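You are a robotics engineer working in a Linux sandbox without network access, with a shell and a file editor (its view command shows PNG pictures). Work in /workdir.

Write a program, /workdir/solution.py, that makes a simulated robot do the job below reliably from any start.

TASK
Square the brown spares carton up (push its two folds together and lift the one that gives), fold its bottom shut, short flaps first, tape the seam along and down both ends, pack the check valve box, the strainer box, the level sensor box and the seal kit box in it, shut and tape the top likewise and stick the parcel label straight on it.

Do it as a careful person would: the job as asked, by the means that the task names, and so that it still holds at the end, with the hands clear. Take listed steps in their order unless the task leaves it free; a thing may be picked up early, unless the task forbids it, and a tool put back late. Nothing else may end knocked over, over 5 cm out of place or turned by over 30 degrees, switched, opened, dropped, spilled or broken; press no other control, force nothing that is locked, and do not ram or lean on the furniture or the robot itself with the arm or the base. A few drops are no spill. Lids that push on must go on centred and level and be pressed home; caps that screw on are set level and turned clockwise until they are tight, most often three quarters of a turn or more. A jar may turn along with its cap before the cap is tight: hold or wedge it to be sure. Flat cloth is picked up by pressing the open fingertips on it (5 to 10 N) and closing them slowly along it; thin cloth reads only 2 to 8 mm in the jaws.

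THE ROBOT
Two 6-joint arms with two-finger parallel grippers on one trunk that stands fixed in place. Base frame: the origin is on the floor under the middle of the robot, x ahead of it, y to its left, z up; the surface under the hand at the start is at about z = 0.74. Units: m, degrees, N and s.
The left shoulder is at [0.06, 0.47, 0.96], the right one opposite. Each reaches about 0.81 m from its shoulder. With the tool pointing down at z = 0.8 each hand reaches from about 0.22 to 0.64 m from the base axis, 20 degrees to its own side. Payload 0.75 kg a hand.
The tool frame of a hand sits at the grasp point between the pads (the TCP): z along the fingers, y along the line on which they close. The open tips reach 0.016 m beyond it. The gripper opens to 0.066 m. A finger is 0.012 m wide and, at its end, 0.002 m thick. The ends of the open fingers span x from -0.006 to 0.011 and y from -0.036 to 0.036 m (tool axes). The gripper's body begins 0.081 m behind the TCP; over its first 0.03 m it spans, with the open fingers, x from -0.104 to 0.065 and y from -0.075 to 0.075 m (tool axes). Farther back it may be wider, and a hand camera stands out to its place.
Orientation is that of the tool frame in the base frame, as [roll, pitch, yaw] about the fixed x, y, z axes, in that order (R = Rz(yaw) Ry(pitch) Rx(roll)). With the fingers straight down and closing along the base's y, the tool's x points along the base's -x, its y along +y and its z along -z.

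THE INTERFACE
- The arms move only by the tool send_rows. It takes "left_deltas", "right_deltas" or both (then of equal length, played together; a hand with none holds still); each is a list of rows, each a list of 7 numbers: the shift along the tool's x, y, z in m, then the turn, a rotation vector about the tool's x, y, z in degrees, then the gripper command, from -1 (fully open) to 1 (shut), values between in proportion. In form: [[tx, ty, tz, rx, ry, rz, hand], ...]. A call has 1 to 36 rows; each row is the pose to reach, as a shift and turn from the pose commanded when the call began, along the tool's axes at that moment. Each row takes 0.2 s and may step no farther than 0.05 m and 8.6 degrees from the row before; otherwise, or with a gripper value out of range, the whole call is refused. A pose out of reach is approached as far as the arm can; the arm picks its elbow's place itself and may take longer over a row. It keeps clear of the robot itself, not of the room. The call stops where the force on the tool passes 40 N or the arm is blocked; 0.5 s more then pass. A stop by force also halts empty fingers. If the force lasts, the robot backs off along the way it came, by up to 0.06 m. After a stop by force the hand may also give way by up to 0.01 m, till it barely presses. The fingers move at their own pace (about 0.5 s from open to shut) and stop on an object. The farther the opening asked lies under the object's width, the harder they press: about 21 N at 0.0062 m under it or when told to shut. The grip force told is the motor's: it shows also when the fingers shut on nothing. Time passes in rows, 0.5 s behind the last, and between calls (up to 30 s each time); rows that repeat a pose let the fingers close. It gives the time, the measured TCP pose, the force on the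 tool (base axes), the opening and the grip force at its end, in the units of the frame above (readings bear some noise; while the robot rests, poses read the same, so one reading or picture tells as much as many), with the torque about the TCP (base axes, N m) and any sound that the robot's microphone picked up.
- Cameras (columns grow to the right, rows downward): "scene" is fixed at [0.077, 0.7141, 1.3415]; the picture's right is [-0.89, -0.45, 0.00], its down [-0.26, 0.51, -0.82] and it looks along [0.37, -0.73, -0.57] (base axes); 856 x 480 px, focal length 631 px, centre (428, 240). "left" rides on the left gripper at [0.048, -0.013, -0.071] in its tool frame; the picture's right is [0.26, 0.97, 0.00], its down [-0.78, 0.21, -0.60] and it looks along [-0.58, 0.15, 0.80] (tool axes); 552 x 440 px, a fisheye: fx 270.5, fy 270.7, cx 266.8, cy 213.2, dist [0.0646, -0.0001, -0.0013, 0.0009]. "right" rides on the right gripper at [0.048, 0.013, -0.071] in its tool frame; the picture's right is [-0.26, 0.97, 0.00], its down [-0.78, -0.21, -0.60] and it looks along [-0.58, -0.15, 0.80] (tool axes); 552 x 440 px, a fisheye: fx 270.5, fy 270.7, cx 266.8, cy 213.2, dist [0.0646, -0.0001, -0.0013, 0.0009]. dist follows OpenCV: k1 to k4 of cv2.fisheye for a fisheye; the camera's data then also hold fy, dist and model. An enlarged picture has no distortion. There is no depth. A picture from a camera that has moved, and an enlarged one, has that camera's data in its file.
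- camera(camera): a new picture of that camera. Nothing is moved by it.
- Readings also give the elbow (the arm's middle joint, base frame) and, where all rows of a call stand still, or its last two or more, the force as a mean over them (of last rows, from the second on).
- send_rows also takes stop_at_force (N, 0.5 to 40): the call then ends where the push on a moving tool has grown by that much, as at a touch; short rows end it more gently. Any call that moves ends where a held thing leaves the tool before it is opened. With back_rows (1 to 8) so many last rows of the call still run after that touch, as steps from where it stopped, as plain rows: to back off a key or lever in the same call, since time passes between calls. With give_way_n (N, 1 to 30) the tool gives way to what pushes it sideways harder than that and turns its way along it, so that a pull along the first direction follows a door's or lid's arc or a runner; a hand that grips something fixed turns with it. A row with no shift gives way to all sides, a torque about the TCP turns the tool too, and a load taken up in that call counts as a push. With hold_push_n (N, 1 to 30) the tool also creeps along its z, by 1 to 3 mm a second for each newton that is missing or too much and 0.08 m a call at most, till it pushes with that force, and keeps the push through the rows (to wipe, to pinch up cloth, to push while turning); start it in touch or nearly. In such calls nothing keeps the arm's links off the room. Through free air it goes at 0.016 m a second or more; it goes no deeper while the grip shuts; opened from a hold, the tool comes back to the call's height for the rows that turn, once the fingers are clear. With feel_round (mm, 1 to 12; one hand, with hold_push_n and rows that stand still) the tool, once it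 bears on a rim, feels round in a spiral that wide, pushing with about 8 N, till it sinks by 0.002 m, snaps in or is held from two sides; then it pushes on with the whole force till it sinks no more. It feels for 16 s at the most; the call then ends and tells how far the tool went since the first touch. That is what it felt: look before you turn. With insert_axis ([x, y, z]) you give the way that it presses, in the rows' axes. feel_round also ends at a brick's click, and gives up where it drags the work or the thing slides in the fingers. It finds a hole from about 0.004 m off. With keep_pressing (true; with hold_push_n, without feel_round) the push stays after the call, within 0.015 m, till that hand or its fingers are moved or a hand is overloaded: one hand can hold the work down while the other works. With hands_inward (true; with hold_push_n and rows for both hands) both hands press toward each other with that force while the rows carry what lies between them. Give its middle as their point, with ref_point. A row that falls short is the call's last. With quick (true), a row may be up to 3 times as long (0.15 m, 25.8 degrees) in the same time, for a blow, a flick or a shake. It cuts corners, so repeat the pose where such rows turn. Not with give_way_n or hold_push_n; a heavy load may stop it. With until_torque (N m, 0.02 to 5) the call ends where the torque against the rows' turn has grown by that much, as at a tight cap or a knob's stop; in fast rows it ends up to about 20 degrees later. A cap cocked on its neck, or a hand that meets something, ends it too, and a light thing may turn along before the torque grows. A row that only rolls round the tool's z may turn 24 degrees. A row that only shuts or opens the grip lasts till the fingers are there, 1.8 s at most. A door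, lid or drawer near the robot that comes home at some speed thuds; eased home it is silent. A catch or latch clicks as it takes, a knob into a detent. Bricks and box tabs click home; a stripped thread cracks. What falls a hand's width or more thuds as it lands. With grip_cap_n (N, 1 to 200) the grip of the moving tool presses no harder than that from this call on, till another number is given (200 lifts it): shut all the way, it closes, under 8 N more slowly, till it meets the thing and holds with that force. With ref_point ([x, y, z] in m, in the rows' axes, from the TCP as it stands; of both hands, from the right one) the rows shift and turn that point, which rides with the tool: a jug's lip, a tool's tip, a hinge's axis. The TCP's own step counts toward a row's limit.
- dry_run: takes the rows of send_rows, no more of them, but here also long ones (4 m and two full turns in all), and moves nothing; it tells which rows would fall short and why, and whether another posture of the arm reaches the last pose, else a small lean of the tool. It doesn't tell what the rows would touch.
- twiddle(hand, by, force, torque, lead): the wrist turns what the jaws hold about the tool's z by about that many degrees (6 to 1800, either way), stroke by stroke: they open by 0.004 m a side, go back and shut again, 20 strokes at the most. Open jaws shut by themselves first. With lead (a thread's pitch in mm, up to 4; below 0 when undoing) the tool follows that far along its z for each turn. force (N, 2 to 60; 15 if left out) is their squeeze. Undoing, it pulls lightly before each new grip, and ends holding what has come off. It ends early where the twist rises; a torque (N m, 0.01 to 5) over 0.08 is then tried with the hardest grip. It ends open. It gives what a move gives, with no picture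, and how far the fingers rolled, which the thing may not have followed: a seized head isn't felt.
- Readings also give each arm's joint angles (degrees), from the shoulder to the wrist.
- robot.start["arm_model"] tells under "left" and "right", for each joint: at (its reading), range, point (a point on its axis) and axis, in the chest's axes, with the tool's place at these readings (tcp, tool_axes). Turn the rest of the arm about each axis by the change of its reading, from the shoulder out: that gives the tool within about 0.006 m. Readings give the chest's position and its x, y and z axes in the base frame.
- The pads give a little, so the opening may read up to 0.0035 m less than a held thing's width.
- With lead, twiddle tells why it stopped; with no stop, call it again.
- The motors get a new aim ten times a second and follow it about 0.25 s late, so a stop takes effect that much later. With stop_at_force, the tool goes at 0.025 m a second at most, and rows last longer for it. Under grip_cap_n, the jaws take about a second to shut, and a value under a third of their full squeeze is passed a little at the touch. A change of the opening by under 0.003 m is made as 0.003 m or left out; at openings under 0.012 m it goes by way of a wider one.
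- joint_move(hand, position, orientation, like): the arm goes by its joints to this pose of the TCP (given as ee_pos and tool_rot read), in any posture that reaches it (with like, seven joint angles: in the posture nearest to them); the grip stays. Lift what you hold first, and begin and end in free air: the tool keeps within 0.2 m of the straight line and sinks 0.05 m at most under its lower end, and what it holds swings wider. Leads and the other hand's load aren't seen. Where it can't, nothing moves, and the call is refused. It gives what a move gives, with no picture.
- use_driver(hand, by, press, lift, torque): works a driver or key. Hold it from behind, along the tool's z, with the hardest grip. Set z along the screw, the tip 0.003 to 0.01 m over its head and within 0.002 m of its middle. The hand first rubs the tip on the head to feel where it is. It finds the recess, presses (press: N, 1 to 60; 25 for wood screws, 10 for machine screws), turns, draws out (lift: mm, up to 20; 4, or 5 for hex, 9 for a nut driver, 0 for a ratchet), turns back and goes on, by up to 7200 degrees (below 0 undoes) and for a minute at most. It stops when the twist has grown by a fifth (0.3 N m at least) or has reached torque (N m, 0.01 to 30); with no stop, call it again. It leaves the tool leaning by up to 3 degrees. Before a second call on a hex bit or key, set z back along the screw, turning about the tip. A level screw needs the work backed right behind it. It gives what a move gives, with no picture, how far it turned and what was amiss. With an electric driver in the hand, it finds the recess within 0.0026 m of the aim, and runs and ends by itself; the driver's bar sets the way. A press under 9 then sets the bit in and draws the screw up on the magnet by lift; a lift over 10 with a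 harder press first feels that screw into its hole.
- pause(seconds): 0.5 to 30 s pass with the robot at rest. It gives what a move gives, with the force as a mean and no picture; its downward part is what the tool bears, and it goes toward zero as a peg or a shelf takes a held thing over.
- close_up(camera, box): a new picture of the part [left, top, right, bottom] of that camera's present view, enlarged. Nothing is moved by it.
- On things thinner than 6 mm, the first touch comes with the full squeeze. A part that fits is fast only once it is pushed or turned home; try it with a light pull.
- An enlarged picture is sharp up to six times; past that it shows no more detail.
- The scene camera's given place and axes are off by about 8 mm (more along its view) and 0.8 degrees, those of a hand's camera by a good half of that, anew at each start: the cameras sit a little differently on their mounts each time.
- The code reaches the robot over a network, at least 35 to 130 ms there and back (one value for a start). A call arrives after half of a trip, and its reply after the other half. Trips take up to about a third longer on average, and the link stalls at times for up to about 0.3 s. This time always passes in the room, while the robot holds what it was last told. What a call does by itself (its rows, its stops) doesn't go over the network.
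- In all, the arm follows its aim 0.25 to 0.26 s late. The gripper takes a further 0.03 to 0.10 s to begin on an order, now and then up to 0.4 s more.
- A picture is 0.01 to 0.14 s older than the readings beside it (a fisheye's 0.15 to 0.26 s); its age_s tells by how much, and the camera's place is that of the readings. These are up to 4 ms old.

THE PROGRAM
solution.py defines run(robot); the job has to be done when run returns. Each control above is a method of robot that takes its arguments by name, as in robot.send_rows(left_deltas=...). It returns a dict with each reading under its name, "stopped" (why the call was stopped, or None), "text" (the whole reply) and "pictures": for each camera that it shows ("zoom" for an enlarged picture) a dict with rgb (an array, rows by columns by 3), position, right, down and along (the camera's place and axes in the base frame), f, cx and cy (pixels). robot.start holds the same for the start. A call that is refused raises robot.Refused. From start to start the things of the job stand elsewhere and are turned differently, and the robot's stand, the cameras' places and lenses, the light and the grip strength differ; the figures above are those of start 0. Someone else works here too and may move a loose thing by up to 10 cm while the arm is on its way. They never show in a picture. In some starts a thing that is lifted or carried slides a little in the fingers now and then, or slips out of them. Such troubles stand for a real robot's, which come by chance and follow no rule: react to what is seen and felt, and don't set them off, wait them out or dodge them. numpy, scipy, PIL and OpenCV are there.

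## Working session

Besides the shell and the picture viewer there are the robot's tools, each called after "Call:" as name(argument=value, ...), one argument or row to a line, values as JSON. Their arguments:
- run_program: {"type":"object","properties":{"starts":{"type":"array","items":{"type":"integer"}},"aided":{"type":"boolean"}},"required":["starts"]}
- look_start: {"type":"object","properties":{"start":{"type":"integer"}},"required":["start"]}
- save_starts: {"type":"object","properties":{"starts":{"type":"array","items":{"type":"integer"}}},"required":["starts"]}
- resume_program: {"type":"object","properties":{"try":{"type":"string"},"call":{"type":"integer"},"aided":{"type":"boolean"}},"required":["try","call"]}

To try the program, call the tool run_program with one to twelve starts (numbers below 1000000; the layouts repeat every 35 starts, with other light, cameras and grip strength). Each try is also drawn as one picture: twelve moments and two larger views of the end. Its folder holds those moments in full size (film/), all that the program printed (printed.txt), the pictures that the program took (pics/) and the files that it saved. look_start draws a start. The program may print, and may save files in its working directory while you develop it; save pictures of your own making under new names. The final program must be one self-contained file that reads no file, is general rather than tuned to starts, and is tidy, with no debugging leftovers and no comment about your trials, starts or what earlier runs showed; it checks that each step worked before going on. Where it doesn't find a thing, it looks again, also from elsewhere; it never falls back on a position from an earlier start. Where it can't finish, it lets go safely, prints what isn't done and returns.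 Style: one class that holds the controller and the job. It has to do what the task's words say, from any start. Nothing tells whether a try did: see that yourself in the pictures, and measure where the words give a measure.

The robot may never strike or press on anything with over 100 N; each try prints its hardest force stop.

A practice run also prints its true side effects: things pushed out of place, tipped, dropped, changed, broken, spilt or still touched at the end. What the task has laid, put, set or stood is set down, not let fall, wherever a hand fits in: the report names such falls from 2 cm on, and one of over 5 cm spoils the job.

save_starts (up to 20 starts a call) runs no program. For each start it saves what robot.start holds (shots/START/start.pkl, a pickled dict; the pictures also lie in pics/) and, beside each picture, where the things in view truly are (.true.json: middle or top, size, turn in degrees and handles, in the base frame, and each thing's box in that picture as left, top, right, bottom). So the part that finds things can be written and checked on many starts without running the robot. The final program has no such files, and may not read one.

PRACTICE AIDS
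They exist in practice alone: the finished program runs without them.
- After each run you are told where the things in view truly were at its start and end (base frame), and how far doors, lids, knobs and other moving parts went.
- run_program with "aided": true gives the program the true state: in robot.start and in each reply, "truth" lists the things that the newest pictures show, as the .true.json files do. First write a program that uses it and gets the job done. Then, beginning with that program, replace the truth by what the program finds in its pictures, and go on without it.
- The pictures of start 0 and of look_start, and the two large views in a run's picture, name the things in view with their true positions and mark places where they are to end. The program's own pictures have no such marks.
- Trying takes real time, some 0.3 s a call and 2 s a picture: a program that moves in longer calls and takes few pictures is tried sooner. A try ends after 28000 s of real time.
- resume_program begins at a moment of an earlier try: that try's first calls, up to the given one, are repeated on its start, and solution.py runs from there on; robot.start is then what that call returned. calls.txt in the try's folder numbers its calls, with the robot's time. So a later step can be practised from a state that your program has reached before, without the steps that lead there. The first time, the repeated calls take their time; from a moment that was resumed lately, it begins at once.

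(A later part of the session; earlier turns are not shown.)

```bash
cd /workdir && cat src/45_plan.py src/50_carton.py src/55_boxes.py
```

```text
    # ---- where to work

    def clearance(self, frame, points, names):
        blocks = [self.blocks[name] for name in names if name in self.blocks]
        return distances(blocks, carry(frame, points)).min() if blocks else 1.0

    def plan_places(self):
        """Chooses where the carton is squared, where it is folded and packed, and where it is taped."""
        fixed, edge, start = ("feeder", "leaflet", "gun"), self.table_edge, self.carton
        sheet, sweep = outline(-0.26, 0.11, 0.125), outline(-0.26, 0.23, 0.125)
        chisel, standing = outline(-0.38, -0.26, 0.04), outline(-0.13, 0.14, 0.1)
        pivot = outline(0.11, 0.26, 0.035)
        at_first = min(0.012, self.clearance(start, sheet, fixed))

        def lack(have, need, scale=0.01):
            return (max(0, need - have) / scale) ** 2

        def from_left(frame, point=(0, 0, 0)):
            return np.linalg.norm(carry(frame, point)[:2] - SHOULDER["left"][:2])

        def flat_cost(frame):
            cost = lack(self.clearance(frame, sweep, fixed), 0.02) + lack(self.clearance(frame, chisel, fixed), 0.03)
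            cost += lack(self.clearance(frame, pivot, fixed), 0.015) + lack(0.61, from_left(frame, (0.11, 0, 0)))
            cost += lack(carry(frame, [(0.11, 0.048, 0), (-0.26, 0.048, 0)])[:, 0].min(), edge + 0.03)
            cost += lack(self.clearance(blend(start, frame, 0.5), sheet, fixed), at_first, 0.005)
            return cost + (np.linalg.norm(frame[:2, 3] - (0.38, -0.1)) / 0.1) ** 2 + ((yaw_of(frame) - 92) / 15) ** 2

        def bench_cost(frame):
            cost = lack(self.clearance(frame, standing, fixed), 0.015) + lack(self.clearance(frame, pivot, fixed), 0.01)
            cost += lack(0.605, from_left(frame)) + lack(frame[0, 3], edge + 0.08)
            return cost + (np.linalg.norm(frame[:2, 3] - (0.37, -0.06)) / 0.1) ** 2 + ((yaw_of(frame) - 100) / 10) ** 2

        places = [on_table(x, y, yaw) for x in np.arange(0.3, 0.47, 0.015) for y in np.arange(-0.2, 0.04, 0.015)
                  for yaw in (78, 86, 93, 100, 107)]
        self.flat_place, self.bench = min(places, key=flat_cost), min(places, key=bench_cost)
        out = np.clip(edge + 0.11, 0.365, 0.41)
        self.tape_place = on_table(out, -0.23, np.interp(out, (0.365, 0.41), (136, 133)))

    def work_area(self):
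        """What has to be free of boxes for the carton and the hands."""
        areas = [(blend(self.carton, self.flat_place, share), (-0.26, -0.13), (0.13, 0.13)) for share in (0.3, 0.6)]
        areas += [(self.flat_place, (-0.26, -0.13), (0.18, 0.13)), (self.flat_place, (0, -0.05), (0.27, 0.05)),
                  (self.bench, (-0.13, -0.125), (0.15, 0.125)), (self.bench, (0, -0.05), (0.24, 0.05)),
                  (self.tape_place, (-0.13, -0.1), (0.15, 0.1))]
        return [block(frame, (*low, 0), (*high, 0.1)) for frame, low, high in areas]

    def free_spot(self, name):
        """A place for a box that is off the work area, clear of other things and easy to reach."""
        size = BOXES[name]
        others = [value for key, value in self.blocks.items() if key not in (name, "table", "stand")]
        area, ring = self.work_area(), outline(-size[0] / 2, size[0] / 2, size[1] / 2, 0)
        fingers = outline(-0.02, 0.02, size[1] / 2 + 0.02, 0)

        def cost(frame):
            points = carry(frame, ring)
            margins = (distances(area, points).min() - 0.01, distances(others, points).min() - 0.03,
                       distances(others, carry(frame, fingers)).min() - 0.025,
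                       points[:, 0].min() - self.table_edge - 0.025, self.table_end - points[:, 1].max() - 0.03)
            away = np.linalg.norm(frame[:2, 3] - SHOULDER["left"][:2])
            return (np.minimum(margins, 0) ** 2).sum() / 0.01 ** 2 + ((away - 0.46) / 0.1) ** 2

        spots = [on_table(x, y, heading(SHOULDER["left"][:2] - (x, y)) + 25, size[2] / 2)
                 for x in np.arange(0.26, 0.63, 0.02) for y in np.arange(0.06, 0.6, 0.02)]
        return min(spots, key=cost)

    # ---- squaring and turning the carton

    def set_carton(self, frame, height, half=(0.115, 0.08)):
        self.carton = frame
        self.blocks["carton"] = block(frame, (-half[0], -half[1], 0), (*half, height))

    def set_flat(self, frame):
        self.carton = frame
        self.blocks["carton"] = block(frame, (-0.26, -0.125, 0), (0.11, 0.125, 0.012))

    def slide_flat(self, goal):
        """Slides the flat carton to the goal under two pressing fingertips."""
        start = self.carton

        def finger(hand, z, share=0.0, tilt=30):
            place = (0.06 if hand == "left" else -0.17, 0.02, z)
            return blend(start, goal, share) @ tool_at(place, leaning(tilt, OWN_END[hand]), (0, 0, TIP))

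        sliding = [(0.009, share) for share in np.linspace(0, 1, 5)]
        styles = [{"tilt": tilt} for tilt in (25, 40)]
        finger = self.line_up(finger, [(0.1,), *sliding, (0.07, 1)], dict.fromkeys(SIDE, 0), styles)
        self.both(finger, [(0.025,)])
        self.settle(*SIDE)
        self.both(finger, sliding[:1], step=0.003, pushes=dict.fromkeys(SIDE, -UP * 4))
        self.both(finger, sliding[1:], step=0.007, twist=2)
        self.both(finger, [(0.02, 1), (0.07, 1)], step=0.01, pushes=dict.fromkeys(SIDE, np.zeros(3)))
        self.set_flat(goal)

    def square_up(self):
        """Pushes the folds together, lifts the right one and bends the tube past square so that it stays open."""
        flat = self.carton

        def stop(x, z):
            return flat @ tool_at((x, 0, z), leaning(42, 0), (0, 0, TIP))

        def chisel(x, z, tilt=40):
            return flat @ tool_at((x, 0, z), leaning(tilt, 180) @ rz(180), (0, 0.033, TIP))

        def arc(angle, reach, tilt=40):
            return chisel(-LONG / 2 - reach * cos(angle), 0.0035 + reach * sin(angle), tilt)

        over = [shifted(arc(angle, WIDE, 3), -UP * 0.011 * min(1, (150 - angle) / 40)) for angle in range(90, 146, 5)]
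        ways = {"left": [stop(0.135, 0.12), stop(0.107, 0), stop(0.27, 0.15)],
                "right": [chisel(-0.285, 0.12), arc(0, 0.15), arc(45, 0.15), arc(90, 0.15), over[0], over[-1]]}
        self.approach("left", ways["left"], gap=0)
        self.approach("right", ways["right"], gap=JAW)
        self.glide(stop(0.13, 0.02), chisel(-0.28, 0.02))
        self.settle(*SIDE)
        self.glide(stop(0.122, 0.0025), chisel(-0.272, 0.009), step=0.006)
        self.settle(*SIDE, within=0.001)
        self.glide(stop(0.107, 0.0025), chisel(-0.25, 0.009), step=0.004)
        self.glide(right=[arc(angle, 0.138) for angle in range(4, 21, 2)])
        self.glide(right=[arc(angle, 0.143 if angle < 61 else 0.146) for angle in range(22, 91, 4)])
        self.glide(right=arc(90, 0.146, 3))
        self.glide(right=arc(90, 0.139, 3), step=0.003)
        self.glide(left=[stop(0.135, 0.004), stop(0.16, 0.1), stop(0.27, 0.15)], step=0.015)
        self.glide(right=over, step=0.01, rest=2)
        self.glide(right=over[::-1], step=0.01)
        self.back_off("right", flat[:3, :3] @ vec(-0.02, 0, 0.04))
        self.set_carton(flat, 0.156, (0.14, 0.125))

    def turn_over(self, grip, roll, goal, level):
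        """Squeezes the end walls between both hands, rolls the carton about its length and sets it down.

        grip is where the roll's axis passes through the carton, goal is the table frame under that axis at
        the end and level the axis's height there.
        """
        start = self.carton @ pose((0, *grip))
        lift = max(grip[1], level) + 0.045

        def tip(hand, out, height, share=0.0, angle=0.0, toward=0, sense=1):
            axis = blend(start, goal, share)
            axis[2, 3] = TABLE + height
            if hand == "left":
                return axis @ tool_at((out, 0, 0), leaning(55, toward), (0, 0, TIP))
            if roll == 90:
                axes = rx(angle) @ leaning(90, 180) @ rz(180)
            else:
                axes = rx(sense * angle) @ leaning(90 - 14 * cos(angle), 180, "over")
            return axis @ tool_at((-out, 0, 0), axes, (0, 0, TIP))

        def squeeze(frame, force):
            return {hand: -SIDE[hand] * force * frame[:3, 0] for hand in SIDE}

        held = END - 0.002
        turning = [(held, lift, angle / roll, angle) for angle in np.arange(0, roll + 1, 15.0)]
        stations = [(0.15, grip[1] + 0.03), (0.14, grip[1]), *turning, (held, level, 1, roll), (0.15, level, 1, roll)]
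        styles = [{"toward": toward, "sense": sense} for toward in (0, -20, 20) for sense in (1, -1)]
        tip = self.line_up(tip, stations, {"left": 0, "right": JAW}, styles)
        self.both(tip, stations[1:2])
        self.settle(*SIDE)
        self.both(tip, [(END + 0.004, grip[1])], step=0.005)
        self.both(tip, [(held, grip[1])], step=0.0015, pushes=squeeze(start, 6))
        self.both(tip, turning[:1], step=0.008)
        self.both(tip, turning[1:], step=0.01, twist=5, pushes=squeeze(goal, 6))
        self.both(tip, [(held, level, 1, roll)], step=0.008)
        self.both(tip, [(END + 0.004, level, 1, roll)], step=0.0015, pushes=squeeze(goal, 0))
        self.both(tip, stations[-1:], step=0.008)

    # ---- flaps

    def splay_long_flaps(self):
        """Bends both long top flaps outward, to make room for a hand."""
        carton, hinge = self.carton, SHUT["top"] - 0.0025

        def finger(hand, angle, off=0.004, out=0.056):
            s = SIDE[hand]
            place = (0, s * (0.073 + out * sin(angle) - off * cos(angle)), hinge + out * cos(angle) + off * sin(angle))
            return carton @ tool_at(place, leaning(48, OWN_END[hand], "under"), (0, 0, TIP))

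        bend = [(angle,) for angle in range(0, 76, 5)]
        finger = self.line_up(finger, [(0, 0.025, 0.13), *bend[::3]], dict.fromkeys(SIDE, 0))
        self.both(finger, [(0, 0.022)], step=0.012)
        self.settle(*SIDE)
        self.both(finger, bend, step=0.008)
        self.call("pause", seconds=10)
        self.both(finger, [*bend[:3:-2], (15, 0.015, 0.07), (5, 0.02, 0.13)])
        self.set_carton(carton, SHUT["top"] + FLAP, (0.115, 0.125))

    def fold_short_flaps(self, side):
        """Bends both short flaps far in, so that they stay about level when let go."""
        carton, hinge = self.carton, SHUT[side] - 0.006

        def straddle(hand, angle, off=0.002, out=0.045):
            s = SIDE[hand]
            axes = leaning(np.interp(angle, (0, 60, 100, 150), (50, 45, 33, 20)), OWN_END[hand])
            place = (s * (LONG / 2 - out * sin(angle) + off * cos(angle)), 0, hinge + out * cos(angle) + off * sin(angle))
            return carton @ tool_at(place, axes, (0, 0.034 * np.sign(axes[2, 1]), TIP))

        bend = [(angle,) for angle in range(0, 141, 4)]
        straddle = self.line_up(straddle, [(0, 0.05), *bend[::4]], dict.fromkeys(SIDE, JAW))
        self.both(straddle, [(0, 0.015)])
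        self.settle(*SIDE)
        self.both(straddle, bend[:18])
        self.both(straddle, bend[18:], pushes={hand: -2 * UP + 1.5 * s * carton[:3, 0] for hand, s in SIDE.items()})
        self.settle(*SIDE)
        self.call("pause", seconds=28)
        self.both(straddle, [*bend[:12:-3], (50, 0.04, 0.07)], pushes=dict.fromkeys(SIDE, np.zeros(3)))
        self.set_carton(carton, SHUT[side] + FLAP)

    def fold_long_flaps(self, side, goal, splay=(0, 0)):
        """Pinches and folds both long flaps, takes the carton to the goal and leaves the left hand holding them down."""
        start, shut = self.carton, SHUT[side]

        def pinch(hand, share, back=0.0, way=0.0, rise=0.0):
            s, first = SIDE[hand], splay[hand == "right"]
            flap = blend(start, goal, way) @ pose((0, s * 0.073, shut - 0.0025 + rise), rx(s * (first + (74 - first) * share)))
            return flap @ tool_at((s * 0.088, 0, 0.052), leaning(60, OWN_END[hand], "over"), (0, 0, back))

        def clamp(y, z):
            return goal @ tool_at((0.07, y, shut + z), leaning(45, 0, "under"), (0.006, 0, TIP))

        folding = [(share, 0, 0, -0.003) for share in np.linspace(0, 1, 16)]
        moving = [(1, 0, way, 0) for way in np.linspace(0, 1, 5)]
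        pinch = self.line_up(pinch, [(0, 0.08), *folding[::3], *moving], dict.fromkeys(SIDE, 0.05))
        self.settle(*SIDE)
        self.both(pinch, [(0,)], step=0.01)
        self.settle(*SIDE)
        self.jaws(0, 0)
        self.both(pinch, folding, twist=5)
        self.both(pinch, moving, step=0.008, twist=3)
        self.settle(*SIDE, within=0.003)
        self.set_carton(goal, shut + 0.055)
        self.call("pause", seconds=10)
        eased = (42 - splay[0]) / (74 - splay[0])
        self.glide(left=[pinch("left", share, 0, 1) for share in np.linspace(0.97, eased, 6)], twist=5)
        self.jaws(left=0.025)
        self.glide(left=pinch("left", eased, 0.06, 1), step=0.015)
        self.approach("left", [clamp(0.012, 0.085), clamp(0, 0)], gap=JAW)
        self.glide(left=clamp(0.012, 0.055))
        self.settle("left")
        self.glide(left=[clamp(0.012, 0.038), clamp(0.005, 0.027), clamp(0, 0.017)], step=0.006, rest=2,
                   gaps={"left": [JAW, JAW, 0.055]}, pushes={"left": -UP * 6})
        self.jaws(right=0.012)
        self.glide(right=[pinch("right", 0.95, 0.05, 1), pinch("right", 0.95, 0.09, 1, 0.04)], step=0.012)
        self.glide(left=clamp(0, 0), step=0.004, rest=2, gaps={"left": [0.055, 0.046]}, pushes={"left": -UP * 17})
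        self.set_carton(goal, shut)


    # ---- boxes

    def set_box(self, name, frame):
        half = np.array(BOXES[name]) / 2
        self.things[name], self.blocks[name] = frame, block(frame, -half, half)

    def choose_grip(self, name, tilts, along=0.0, leans=(0,)):
        """The easiest grip across a box's width, as (cost, tool pose in the box's frame); the first tilt is best."""
        size = BOXES[name]
        choices = [(roll, tilt, lean) for roll in ROLLS for tilt in tilts for lean in leans]
        grips = [roll @ pose((along, 0, size[2] / 2 - 0.005), rx(lean) @ leaning(tilt, 0, "under"))
                 for roll, tilt, lean in choices]
        ways = [[shifted(self.things[name] @ grip, UP * rise) for rise in (0.08, 0)] for grip in grips]
        costs = [abs(tilt - tilts[0]) / 15 + abs(lean) / 6 for _, tilt, lean in choices]
        cost, which, _ = self.easiest("left", ways, costs, (name,), size[1] + 0.02)
        return cost, None if which is None else grips[which]

    def take_box(self, name, held):
        """Picks a box up; held is the tool's pose in its frame."""
        size = BOXES[name]
        grip = self.things[name] @ held
        self.approach("left", [shifted(grip, UP * 0.08), grip], gap=size[1] + 0.02, without=(name,))
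        self.glide(left=shifted(grip, UP * 0.04))
        self.settle("left")
        self.glide(left=grip, step=0.008)
        self.settle("left")
        self.jaws(left=0)
        del self.blocks[name]
        corners = [(x, y, -size[2] / 2) for x in (-size[0] / 2, size[0] / 2) for y in (-size[1] / 2, size[1] / 2)]
        self.cargo["left"] = carry(inv(held), corners)
        self.back_off("left", UP * 0.06)

    def drag_box(self, name):
        """Drags a box that is out of reach toward the left arm, under a fingertip."""
        box, size = self.things[name], BOXES[name]
        toward = heading(SHOULDER["left"] - box[:3, 3])
        pull = vec(cos(toward), sin(toward), 0)
        spot = carry(box, (0.012 * np.sign(box[:3, 0] @ pull), 0, size[2] / 2))

        def finger(hand, rise, far=0.0, tilt=55):
            return tool_at(spot + UP * rise + pull * far, leaning(tilt, toward), (0, 0, TIP))

        finger = self.line_up(finger, [(0.06,), (0,), (0, 0.07)], {"left": 0}, [{"tilt": 45}, {"tilt": 58}])
        self.glide(left=finger("left", 0.015))
        self.settle("left")
        self.glide(left=finger("left", 0), step=0.003, pushes={"left": -UP * 4})
        self.glide(left=finger("left", 0, 0.07), step=0.005)
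        self.back_off("left", UP * 0.06)
        self.set_box(name, shifted(box, pull * 0.07))

    def move_box(self, name):
        """Puts a box on a free spot, turned so that it is easy to pack from there."""
        for _ in range(3):
            cost, held = self.choose_grip(name, (15, 0, 28, 40, 50), leans=(0, 12, -12))
            if cost < 9:
                break
            self.drag_box(name)
            self.find_box(name)
        else:
            raise Trouble(f"the {name} box cannot be gripped")
        spot = self.free_spot(name)
        self.take_box(name, held)
        spots = [spot @ pose(matrix=rz(angle)) @ roll for angle in (0, 15, -15) for roll in ROLLS]
        spot = spots[self.approach("left", *[[shifted(spot @ held, UP * 0.07), spot @ held] for spot in spots], without=())]
        self.glide(left=shifted(spot @ held, UP * 0.025))
        self.settle("left")
        self.glide(left=shifted(spot @ held, UP * 0.001), step=0.005)
        self.jaws(left=BOXES[name][1] + 0.018)
        self.cargo["left"] = np.zeros((0, 3))
        self.back_off("left", UP * 0.07)
        self.set_box(name, spot)

    def in_the_way(self, name):
        size = BOXES[name]
        return distances(self.work_area(), carry(self.things[name], outline(-size[0] / 2, size[0] / 2, size[1] / 2, 0))).min() < 0

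    def clear_boxes(self):
        """Moves the boxes that lie where the carton is worked on, or that could not be packed from where they lie."""
        for name in sorted(BOXES, key=lambda name: np.linalg.norm(self.things[name][:3, 3] - SHOULDER["left"])):
            if self.in_the_way(name) or self.packing_grip(name)[0] > 4:
                self.find_box(name)
                self.move_box(name)

    @staticmethod
    def packing_style(name):
        """The hand's tilt and its place along the box, so that it fits between the short flaps."""
        return (31, 0.012) if SLOTS[name][0] < 0 else (15, -0.014)

    def packing_grip(self, name):
        tilt, along = self.packing_style(name)
        return self.choose_grip(name, (tilt, tilt - 9, tilt + 9), along)

    def pack(self, name):
        size, (x, y) = BOXES[name], SLOTS[name]
        self.find_box(name)
        if self.packing_grip(name)[0] > 6:
            self.move_box(name)
            self.find_box(name)
        held = self.packing_grip(name)[1]
        self.take_box(name, held)
        tilt, along = self.packing_style(name)
        grip = pose((along, 0, size[2] / 2 - 0.005), leaning(tilt, 0, "under"))

        def slot(rise, share=1.0):
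            return self.carton @ pose((x, y * share, 0.016 + size[2] / 2 + rise), rx(11 * np.sign(y))) @ grip

        self.approach("left", [slot(0.19), slot(0)])
        self.glide(left=slot(0.11))
        self.settle("left")
        self.glide(left=slot(0.04), step=0.01)
        self.settle("left")
        self.glide(left=slot(0), step=0.005)
        self.jaws(left=size[1] + 0.007)
        self.cargo["left"] = np.zeros((0, 3))
        self.glide(left=[slot(0.04, 0.85), slot(0.19, 0.6)], step=0.012)
```

```bash
cd /workdir && cat src/60_tape.py src/65_label.py dev/devtail.py dev/truthful.py dev/y1.py mk; cat dev/consts.py
```

```text
    # ---- taping

    @staticmethod
    def gun_grip(gun):
        return gun @ pose((-0.045, -0.017, -0.004), aim(vec(cos(48), 0, -sin(48)), vec(1, 0, 0)))

    def take_gun(self):
        grip = self.gun_grip(self.gun)
        self.approach("right", [shifted(grip, UP * 0.12), grip, shifted(grip, UP * 0.22)], gap=0.05)
        self.settle("right")
        self.glide(right=grip, step=0.01)
        self.settle("right")
        self.jaws(right=0)
        self.blocks.pop("gun", None)
        self.hold_gun(pose((-0.047, -0.012, -0.008), aim(vec(cos(36), 0, -sin(36)), vec(1, 0, 0))))
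        self.glide(right=shifted(grip, UP * 0.22), step=0.015, rest=2)

    def hold_gun(self, held):
        """Notes how the gun sits in the right hand: held is the tool's pose in the gun's frame."""
        self.held = held
        self.load["right"] = (GUN_MASS, carry(inv(held), (0.02, 0, 0)))
        self.tip["right"] = carry(inv(held), ROLLER)
        self.cargo["right"] = carry(inv(held), GUN_OUTLINE)

    def put_gun_back(self):
        grip = self.gun_grip(self.gun)
        self.approach("right", [shifted(grip, UP * 0.15), grip])
        self.glide(right=shifted(grip, UP * 0.05))
        self.settle("right")
        self.glide(right=grip, step=0.005)
        self.load["right"], self.tip["right"], self.cargo["right"] = None, np.zeros(3), np.zeros((0, 3))
        self.jaws(right=0.05)
        self.back_off("right", UP * 0.12)
        self.set_gun(self.gun)

    def set_gun(self, gun):
        self.gun = gun
        self.blocks["gun"] = block(gun, GUN_OUTLINE.min(0), GUN_OUTLINE.max(0))

    def tape_seam(self, side):
        """Rolls one strip up the right end, along the seam and down the left end, and cuts it."""
        carton, shut, r = self.carton, SHUT[side], ROLLER_RADIUS
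        along = carton[:3, 0]

        def roller(x, z, lean):
            """The gun is slanted where the reach ends, and leans less where the hand would meet the robot's plate."""
            slant = 0
            for _ in range(40):
                axes = rz(slant) @ aim(vec(0, 1, 0), vec(-sin(lean), 0, -cos(lean)))
                tool = carton @ tool_at((x, 0, shut + z), axes, ROLLER) @ self.held
                q = inverse("right", tool, None, -360)
                if abs(slant) < 12 and (stretch("right", tool) > 0.58 or q[1] > 66):
                    slant += np.sign(lean)
                elif lean > 68 and q is not None and carry(
                        self.command_for("right", q, 0), hand_points())[:, 2].min() < PLATE:
                    lean -= 1
                else:
                    break
            return tool

        def corner(z):
            return carton @ tool_at((0.06, -0.06, shut + z), leaning(52, -38, "under"), (0.006, 0, TIP))

        def roll(stations, push, step=0.005):
            self.glide(right=[roller(*station) for station in stations], step=step, twist=3, pushes={"right": push})

        def bite(end, z, lean, push):
            """Presses the roller on an end wall till the tape is heard to run. Gives the roller's place."""
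            for inward in (0.004, 0.008, 0.012, 0.017):
                roll([(end * (wall - inward), z, lean)], push, step=0.002)
                if "rip" in self.heard:
                    break
            return end * (wall - inward)

        wall, depth, first, last = END + r, 0.036, -55, 82
        course = [(-wall - 0.04, 0.06, -30), (-wall - 0.025, -depth, first), (-wall, 0.03, -30), (0, r, 0),
                  (wall, r, 40), (wall, 0, last), (wall, -depth, last), (wall, -depth, 35)]
        self.approach("right", [roller(*station) for station in course])
        self.settle("right")
        self.check_held_gun()
        self.glide(right=roller(*course[1]), step=0.012)
        self.settle("right")
        roll([(-wall - 0.004, -depth, first)], along * 0, step=0.004)
        self.heard = []
        x = bite(-1, -depth, first, along * 3 + UP)
        roll([(x, -0.02, -58), (x, 0.003, first)], along * 3 + UP * 2, step=0.004)
        roll([(-wall, 0.02, -45), (-END - 0.005, 0.026, -25)], along * 2)
        roll([(-END + 0.012, r + 0.003, -12)], -UP * 6 + along * 2)
        roll([(-0.015, r, -8)], -UP * 6 + along * 2, step=0.006)
        self.back_off("left", UP * 0.02)
        self.glide(left=[corner(0.025), corner(0.005)], gaps={"left": 0})
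        self.glide(left=corner(0), step=0.002, pushes={"left": -UP * 12})
        roll([(0.05, r, 10), (END - 0.01, r, 32), (END + 0.006, r, 38)], -UP * 6 + along * 2, step=0.006)
        roll([(wall + 0.008, 0.004, 60), (wall + 0.012, -0.018, last)], -UP)
        self.heard = []
        roll([(wall, -0.022, last)], -along * 4 - UP, step=0.002)
        x = bite(1, -0.028, last, -along * 4 - UP)
        roll([(x - 0.003, z, last) for z in (-0.038, -0.048)], -along * 4 - UP, step=0.003)
        roll([(wall, -0.042, 50), (wall, -0.04, 30)], -along * 4)
        roll([(wall + 0.04, -0.04, 25)], along * 0, step=0.008)
        roll([(wall + 0.04, 0.04, 15), (0.05, 0.09, 0), (-0.08, 0.1, -10)], along * 0, step=0.02)
        self.back_off("left", UP * 0.05)

    # ---- the label

    def set_feeder(self, label, feeder):
        """Both frames have x along the label, toward its free end."""
        self.label, self.feeder = label, feeder
        self.blocks["feeder"] = block(feeder, (-0.06, -0.06, -LABEL_HEIGHT), (0.06, 0.06, 0.002))

    def stick_label(self):
        """Peels the label off by its free end, lays it on the carton along the seam and rubs it down."""
        half, top = LABEL[1] / 2, SHUT["top"]

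        def pinch(hand, frame, back=0.0, rise=0.0, tilt=70):
            return frame @ tool_at((half - 0.017 + back, 0, rise), leaning(tilt, 0), (0, 0, TIP))

        spot = self.carton @ pose((0.004, -0.024, top))
        way = [(self.label, 0.06, 0.05), (self.label, 0.035), (self.label,), (self.label, 0.02, 0.09)]
        pinch = self.line_up(pinch, way, {"left": 0.022})
        self.glide(left=pinch("left", *way[1]), step=0.012)
        self.settle("left")
        self.glide(left=pinch("left", self.label), step=0.005)
        self.settle("left")
        self.jaws(left=0)
        self.glide(left=[pinch("left", self.label, 0, 0.02), pinch("left", self.label, 0.02, 0.09)], step=0.005)
        self.cargo["left"] = np.array([(x, y, 0.11) for x in (-0.038, 0.038) for y in (-0.04, 0.04)])
        self.approach("left", [pinch("left", spot, 0, 0.1), pinch("left", spot)])
        self.glide(left=pinch("left", spot, 0, 0.06), step=0.01)
        self.settle("left")
        self.glide(left=pinch("left", spot, 0, 0.025), step=0.005)
        self.glide(left=pinch("left", spot, 0, 0.007), step=0.004)
        self.settle("left")
        self.cargo["left"] = np.zeros((0, 3))

        def fingers(x, y, z):
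            return spot @ tool_at((x, y, z), leaning(8, 90, "under"), (0.002, 0, TIP))

        def dab(x, y, force):
            self.glide(right=fingers(x, y, 0.012), pushes={"right": np.zeros(3)})
            self.glide(right=fingers(x, y, 0), step=0.004, pushes={"right": -UP * force})

        self.approach("right", [fingers(-0.008, 0, 0.08), fingers(-0.008, 0, 0)], gap=0.03)
        self.glide(right=fingers(-0.008, 0, 0.03))
        self.settle("right")
        dab(-0.008, 0, 12)
        self.jaws(left=0.008)
        self.glide(left=[pinch("left", spot, 0.03, 0.006), pinch("left", spot, 0.06, 0.01)], step=0.004)
        self.glide(left=pinch("left", spot, 0.1, 0.08))
        for x, y in ((0.031, 0), (0.031, 0.023), (-0.031, 0.023), (-0.031, -0.023), (0.031, -0.023)):
            self.back_off("right", UP * 0.015)
            dab(x, y, 7)
        self.back_off("right", UP * 0.06)

# ======== development only
import time,signal,pickle,builtins,base64,zlib,traceback
np.set_printoptions(precision=4, suppress=True, linewidth=200)
_T0=time.time(); _LOG=[]
def log(*a):
    if not _LOG: _LOG.append(open('log.txt','w'))
    builtins.print(*a,file=_LOG[0],flush=True)
def keep(name,obj): pickle.dump(obj,open(name+'.pkl','wb'))
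def thing(tr,n): return [t for t in tr if t['name']==n][0]
import sys
FAKE=0; PAUSE=[]; WATCH=[]; SPY=[]; SPLIT=[99]; ONLY=[]
def brief(truth):
    o=[];c=''
    for t in truth or []:
        n=t['name'].replace('brown spares carton','C')
        if 'now' in t: o.append(f"{''.join(w[0] for w in n.split()[1:])}={t['now']:.0f}")
        elif n=='C': c+=f"C={t['centre']} yaw {t['yaw']} tilt {t['tilt']} "
        elif any(w in n for w in WATCH): c+=f"{n.split()[-1]}={t['centre']} y{t['yaw']} t{t['tilt']} "
    return c+' '.join(sorted(o))
class Dev(CartonPacker):
    n=0; limit=2400
    def call(s,name,**kw):
        if time.time()-_T0>s.limit: raise SystemExit('watchdog')
        signal.alarm(400)
        r=super().call(name,**kw); s.n+=1
        if 'short' in r.get('text','') or 'reach' in r.get('text',''): log('TEXT',s.n,[l for l in r['text'].splitlines() if 'short' in l or 'reach' in l],[k for k in r if not k.startswith(('left_','right_'))])
        if name=='pause' and PAUSE and not MOCK: spy(s,'pause')
        if r.get('stopped'): log('STOP',s.n,r['stopped'][:90])
        for k in r:
            if 'sound' in k or 'hear' in k: log('SOUND',s.n,r[k])
        return r
    def glide(s,*a,**k):
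        f=sys._getframe(1)
        while f.f_code.co_name in('both','roll','back_off'): f=f.f_back
        tag=f'{f.f_code.co_name[:6]}{f.f_lineno-f.f_code.co_firstlineno}'
        n=max([len(w) for w in a if isinstance(w,list)]+[1])
        for i in range(0,n,SPLIT[0]):
            super().glide(*([w[i:i+SPLIT[0]] for w in a] if n>SPLIT[0] else a),**k)
            if SPY and not MOCK and (not ONLY or ONLY[0](tag)): SPY[0](s,tag)
    def show(s,tag='',*hands):
        for h in hands or SIDE:
            M=s.where(h); C=s.aimed(h)
            log(f"[{s.n}] {tag} {h[0]} p={M[:3,3].round(3)} e={np.round(1000*(M[:3,3]-C[:3,3])).astype(int)} a={turn_of(M@inv(C)).round(1)} F={np.round(s.reading[h+'_ft_force']).astype(int)} o={s.opening(h)} q={s.read_joints(h).round().astype(int)}")
    def snap(s,tag,X=None,half=.3,cam='scene'):
        if cam!='scene' or X is None: r=s.call('camera',camera=cam); p=r['pictures'][cam]
        else:
            v=s.scene0; u=project(v,X); hx=np.clip(half*v['f']/np.linalg.norm(X-v['pose'][:3,3]),72,420); hy=hx*.56
            x=np.clip(u[0],hx,856-hx); y=np.clip(u[1],hy,480-hy)
            r=s.call('close_up',camera='scene',box=[int(x-hx),int(y-hy),int(x+hx),int(y+hy)]); p=r['pictures']['zoom']
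        cv2.imwrite(f's{s.n:04d}_{tag}.jpg',p['rgb'][...,::-1]); s.truth=r.get('truth'); log(f'    [{s.n}]',tag,brief(s.truth))
        v=s.view_of(cam,p); keep(f's{s.n:04d}',(v,s.truth)); return v
    def mark(s,name):
        keep('state_'+name,{**{k:v for k,v in s.__dict__.items() if k not in('robot','reading')},'reading':{k:v for k,v in s.reading.items() if k not in('pictures','truth','text')}}); log('== mark',name,'call',s.n,'t',s.reading['time_s'],'wall',int(time.time()-_T0))
def begin(robot):
    signal.alarm(400)
    c=Dev.__new__(Dev)
    if STATE:
        c.__dict__.update(pickle.loads(zlib.decompress(base64.b64decode(STATE)))); c.robot=robot; c.reading={**c.reading,**robot.start}
        for k,v in dict(heard=[],cargo={h:np.zeros((0,3)) for h in SIDE},things={},blocks={"table": block(pose(), (0, -2, 0), (2, 2, TABLE)),"stand": block(pose(), (-1, -0.7, 0), (0.18, 0.7, 0.83))}).items(): c.__dict__.setdefault(k,v)
        if not hasattr(c,'gap'): c.gap={h:(1-c.grip[h])*.033 for h in SIDE}; c.push={h:np.zeros(3) for h in SIDE}; c.tip={h:np.zeros(3) for h in SIDE}
    else:
        c.__init__(robot); c.scene0=c.view_of('scene',robot.start['pictures']['scene']); c.truth0=robot.start.get('truth')
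        c.which=int(np.argmin([np.linalg.norm(np.array(p)-c.scene0['told'][:3,3]) for p in CAMS]))
        if c.which in CAL:
            for h in SIDE:
                b=np.array(CAL[c.which][h]); c.offset[h]=b[:6]; c.flex[h]=b[12:18]; c.mount_error[h]=nudge(b[6:12])
    return c
def peek(c,tag,X,w=170):
    u=project(c.scene0,X); h=int(w*.6); x=int(np.clip(u[0],w,856-w)); y=int(np.clip(u[1],h,480-h))
    r=c.call('close_up',camera='scene',box=[x-w,y-h,x+w,y+h]); c.truth=r.get('truth'); log(f'    [{c.n}]',tag,brief(c.truth))
    cv2.imwrite(f's{c.n:04d}_{tag}.jpg',r['pictures']['zoom']['rgb'][...,::-1])
PARK=vec(-15,-10,80,0,90,0)
def gun_truth(c,guess):
    t=thing(c.truth,'blue tape gun')
    if 'handles' not in t: return guess
    d=np.array(t['handles'][0])-t['centre']
    def res(x):
        R=guess[:3,:3]@turn(x); h=np.hypot(*R[:2,0])
        return [*(1000*(R@vec(-.0935,-.017,0)-d)),wrap(heading(R[:,0])-t['yaw'])*h*2,2*(np.degrees(np.arccos(R[2,2]))-t['tilt']),*(x*.02)]
    return pose(t['centre'],guess[:3,:3]@turn(least_squares(res,np.zeros(3)).x))

import os; MOCK=bool(os.environ.get('MOCKRUN'))
def stand_truth(c):
    t=thing(c.truth,'brown spares carton'); w=[x['now'] for x in c.truth if x['name'].endswith(('left wall','right wall'))]; th=w[0] if w else 90
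    R=rz(t['yaw']+180); return pose(vec(*t['centre'][:2],TABLE)+R@vec(-.075*cos(th),-.075*sin(th),0),R)

def guarded(f):
    def run(robot):
        try: f(robot)
        except (Trouble,AssertionError):
            if MOCK: raise
            log('FAILED',''.join(traceback.format_exc().splitlines(True)[-1:]))
    return run
# truth in place of perception
def carton_truth(c,guess):
    """table frame under the carton's middle, x along the seam as near to the guess as can be"""
    peek(c,'k',carry(guess,(0,0,.12)),230)
    if MOCK: return guess
    T={t['name'].replace('brown spares carton','').strip():t for t in c.truth}
    t=T['']; yaw=yaw_of(guess)+wrap(t['yaw']-yaw_of(guess),180); R=rz(yaw)
    if 'back wall' in T: m=(np.array(t['centre'])+T['back wall']['centre'])/2
    else: m=np.array(t['centre'])-R[:,1]*.0735*np.sign((np.array(t['centre'])-guess[:3,3])@R[:,1])
    K=on_table(m[0],m[1],yaw); log('carton',m.round(3),round(yaw,1),'off',(1000*(inv(guess)@K)[:2,3]).round(),round(yaw-yaw_of(guess),1)); return K
def spy(c,tag):
    peek(c,tag,carry(c.carton,(0,0,.15)),200); K=c.carton
    o=' '.join(f"{h[0]}e{(1000*(c.where(h)-c.aimed(h))[:3,3]@K[:3,:3]).round().astype(int)}" for h in SIDE)
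    if c.load['right'] and any(t['name']=='blue tape gun' for t in c.truth):
        G=inv(K)@gun_truth(c,c.where('right')@inv(c.held))
        o+=f" roller {(1000*carry(G,ROLLER)).round().astype(int)} lean {np.degrees(np.arctan2(-G[0,0],-G[2,0])):.0f} side {np.degrees(np.arcsin(G[2,2])):.0f} yaw {np.degrees(np.arcsin(G[0,2])):.0f}"
    else:
        t=[t for t in c.truth if t['name']=='brown spares carton']
        if t: o+=f" C{t[0]['centre']} y{t[0]['yaw']} t{t[0]['tilt']}"
    log(tag,o)
def _held(c):
    c.snap('hang',cam='right')
    if MOCK: return
    G=gun_truth(c,c.where('right')@inv(c.held)); new=inv(G)@c.where('right'); log('held',new[:3,3].round(3),turn_of(new@inv(c.held)).round(1)); c.hold_gun(new)
Dev.check_held_gun=_held
def obstacles(c):
    for t in c.truth0:
        if 'box' in t['name'] or 'feeder' in t['name']:
            h=np.array(t['size'])/2; F=pose(t['centre'],rz(t['yaw'])); c.blocks[t['name'].replace(' box','')]=block(F,-h,h); c.things[t['name'].replace(' box','')]=F
def end_views(c,side):
    for hand in SIDE:
        if c.load[hand]: continue
        s=SIDE[hand]; T=c.carton@pose((s*.19,0,SHUT[side]+.06),leaning(20,OWN_END[hand],'under'))
        c.approach(hand,[T],gap=JAW); c.snap('wall',cam=hand)

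def box_truth(c,name):
    peek(c,'b',c.things[name][:3,3],200)
    for t in c.truth:
        if t['name']==name+' box': c.set_box(name,pose(t['centre'],rz(t['yaw']))); return
    log('not seen',name)
def packed(c):
    T=c.carton@pose((.03,0,.26),leaning(25,0,'under')); c.approach('left',[T],gap=JAW); c.snap('in',cam='left')
    for t in c.truth:
        if 'box' in t['name']: log('   ',t['name'],(1000*carry(inv(c.carton),t['centre'])).round(),wrap(t['yaw']-yaw_of(c.carton),180).round(),t['tilt'])
Dev.find_box=box_truth
def label_truth(c):
    T={t['name']:t for t in c.truth0}; t=T['parcel label']; L=pose(t['centre'],rz(t['yaw']-90))
    F=pose((*T['label feeder']['centre'][:2],.815),L[:3,:3]) if 'label feeder' in T else L@pose((-.026,0,0))
    c.set_feeder(L,F); c.blocks.pop('label feeder',None)
def setup14(c):
    c.table_edge,c.table_end=.22,.45; label_truth(c); c.set_gun(on_table(.494,-.589,12,GUN_HEIGHT))
    c.blocks['leaflet']=block(on_table(.8,-.25,-3),(-.11,-.23,0),(.11,.23,.25))
    for t in c.truth0:
        if t['name'].endswith(' box'): c.set_box(t['name'][:-4],pose(t['centre'],rz(t['yaw'])))
    t=thing(c.truth0,'brown spares carton'); K=getattr(c,'carton',None); B=c.blocks.get('carton'); c.set_flat(on_table(*t['centre'][:2],t['yaw']+180)); c.plan_places()
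    log('places',[(*F[:2,3].round(3),round(yaw_of(F))) for F in(c.flat_place,c.bench,c.tape_place)])
    if K is not None: c.carton=K; c.blocks['carton']=B
def again(c,h,half=(.115,.08)): c.set_carton(carton_truth(c,c.carton),h,half)
def flaps(c):
    T={t['name'][20:]:t['now'] for t in c.truth if 'now' in t}; return T
@guarded
def run(robot):
    c=begin(robot); go=[FROM]
    def at(name):
        if go[0]==name or go[0]==1: go[0]=1; return True
    if at('splayed'):
        c.tape_place=on_table(.365,-.23,136)
        for n in BOXES:
            c.pack(n); again(c,.175,(.115,.125))
        packed(c); c.mark('packed')
    if at('packed'):
        SPY[:]=[spy]; PAUSE[:]=[1]; c.fold_short_flaps('top'); PAUSE[:]=[]; SPY[:]=[]; again(c,.175,(.115,.125)); c.mark('shorts')
    if at('shorts'):
        SPY[:]=[spy]; c.fold_long_flaps('top',c.tape_place,(-38,-42)); SPY[:]=[]; again(c,.1); c.mark('hold')
    if at('hold'):
        c.take_gun(); c.mark('gun')
    if at('gun'):
        ONLY[:]=[lambda t:int(t[6:]) in(35,37,45,46,47,48)]; SPY[:]=[spy]; c.tape_seam('top'); SPY[:]=[]; ONLY[:]=[]; again(c,.1); c.mark('taped')
    if at('taped'):
        c.put_gun_back(); c.park('right'); c.mark('back')
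    if at('back'):
        WATCH[:]=['parcel']; SPY[:]=[spy]; c.stick_label(); SPY[:]=[]; c.park('left'); c.park('right'); again(c,.1); c.approach('right',[c.carton@pose((0,.05,.2),leaning(15,90,'under'))],gap=JAW); c.snap('end',cam='right'); c.mark('label')
#!/usr/bin/env python3
# ./mk dev/exp.py [run state]  -> dev solution.py ;  ./mk final -> clean solution.py
import sys,glob,pickle,base64,zlib,os
os.chdir('/workdir')
src=''.join(open(f).read() for f in sorted(glob.glob('src/*.py')) if sys.argv[1]=='final' or '99_' not in f)
if sys.argv[1]!='final':
    st=''
    if len(sys.argv)>2:
        raw=open(f'runs/{sys.argv[2]}/state_{sys.argv[3]}.pkl','rb').read(); st=base64.b64encode(zlib.compress(raw)).decode(); print('resume call',pickle.loads(raw)['n'])
    src+=open('dev/devtail.py').read()+open('dev/consts.py').read()+open('dev/truthful.py').read()+f'STATE={st!r}\nFROM={(sys.argv[3] if st else None)!r}\n'+open(sys.argv[1]).read()
compile(src,'solution.py','exec'); open('solution.py','w').write(src)
CAL={30: {'left': [-0.65, 0.79, 0.09, 0.23, 1.97, -0.46, 2.11, 1.85, -2.69, -0.25, 0.01, -0.02, -0.0, -0.09, -0.14, -0.11, -0.1, 0.19], 'right': [-0.05, 2.18, -1.76, -1.53, 2.17, -2.88, 4.22, 3.59, -15.69, -0.63, -0.05, -0.19, -0.0, -0.11, 0.07, -0.96, -0.7, -0.76]}, 22: {'left': [0.43, -0.36, 0.69, -0.19, -0.33, 1.51, -3.18, 3.73, 4.14, 0.37, 0.08, 0.09, 0.0, 0.01, -0.25, 0.61, 0.11, 0.72], 'right': [-0.09, 0.71, -0.39, 0.42, 0.63, -4.2, 0.19, -0.85, 0.55, 0.17, -0.1, -0.12, 0.0, -0.02, -0.06, -0.31, -0.21, -0.15]}, 14: {'left': [0.58, -0.22, 1.03, -0.86, -2.23, -0.92, 3.86, 2.25, -0.79, -0.61, -0.46, -0.09, -0.0, 0.02, -0.19, 0.15, -0.25, 0.01], 'right': [0.62, -0.85, 0.48, -0.82, -2.02, 0.84, 1.01, -4.38, 0.82, -0.76, 0.16, 0.33, -0.0, 0.11, 0.08, 0.95, 0.08, -4.02]}}
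CAMS=[[0.077, 0.7141, 1.3415], [0.1516, 0.6439, 1.4839], [0.4058, 0.1607, 1.768], [0.3802, -0.6895, 1.4028], [0.1908, -1.0585, 1.4827], [0.2421, -0.7127, 1.3831], [0.2588, 0.6485, 1.5671], [0.2337, -0.939, 1.8064], [0.1541, -0.7482, 1.5186], [0.1368, -0.6807, 1.5743], [0.1962, -1.221, 1.5693], [0.1661, -0.6226, 1.4372], [0.1839, 0.708, 1.3158], [0.1741, -0.7194, 1.5527], [0.1921, -0.6053, 1.6755], [0.341, -0.6055, 1.6348], [0.1232, -0.7792, 1.4431], [0.32, -0.5511, 1.6178], [-0.1148, 0.5717, 1.8365], [0.4311, -0.8419, 1.4006], [0.2328, -0.7606, 1.8752], [-0.0338, -0.8363, 2.2295], [0.3823, -0.648, 1.5871], [0.3024, -0.65, 1.4962], [0.183, -0.793, 1.401], [0.1738, -0.705, 1.4972], [0.2677, -0.7618, 1.3927], [0.2364, -0.8176, 1.4168], [0.2576, -0.8022, 1.3904], [0.404, -0.668, 1.435], [0.1314, 0.6923, 1.4912], [0.2175, -0.8176, 1.4174], [0.442, -0.7556, 1.4862], [-0.4317, 0.6002, 1.6137], [0.064, 0.6332, 1.8964]]
```

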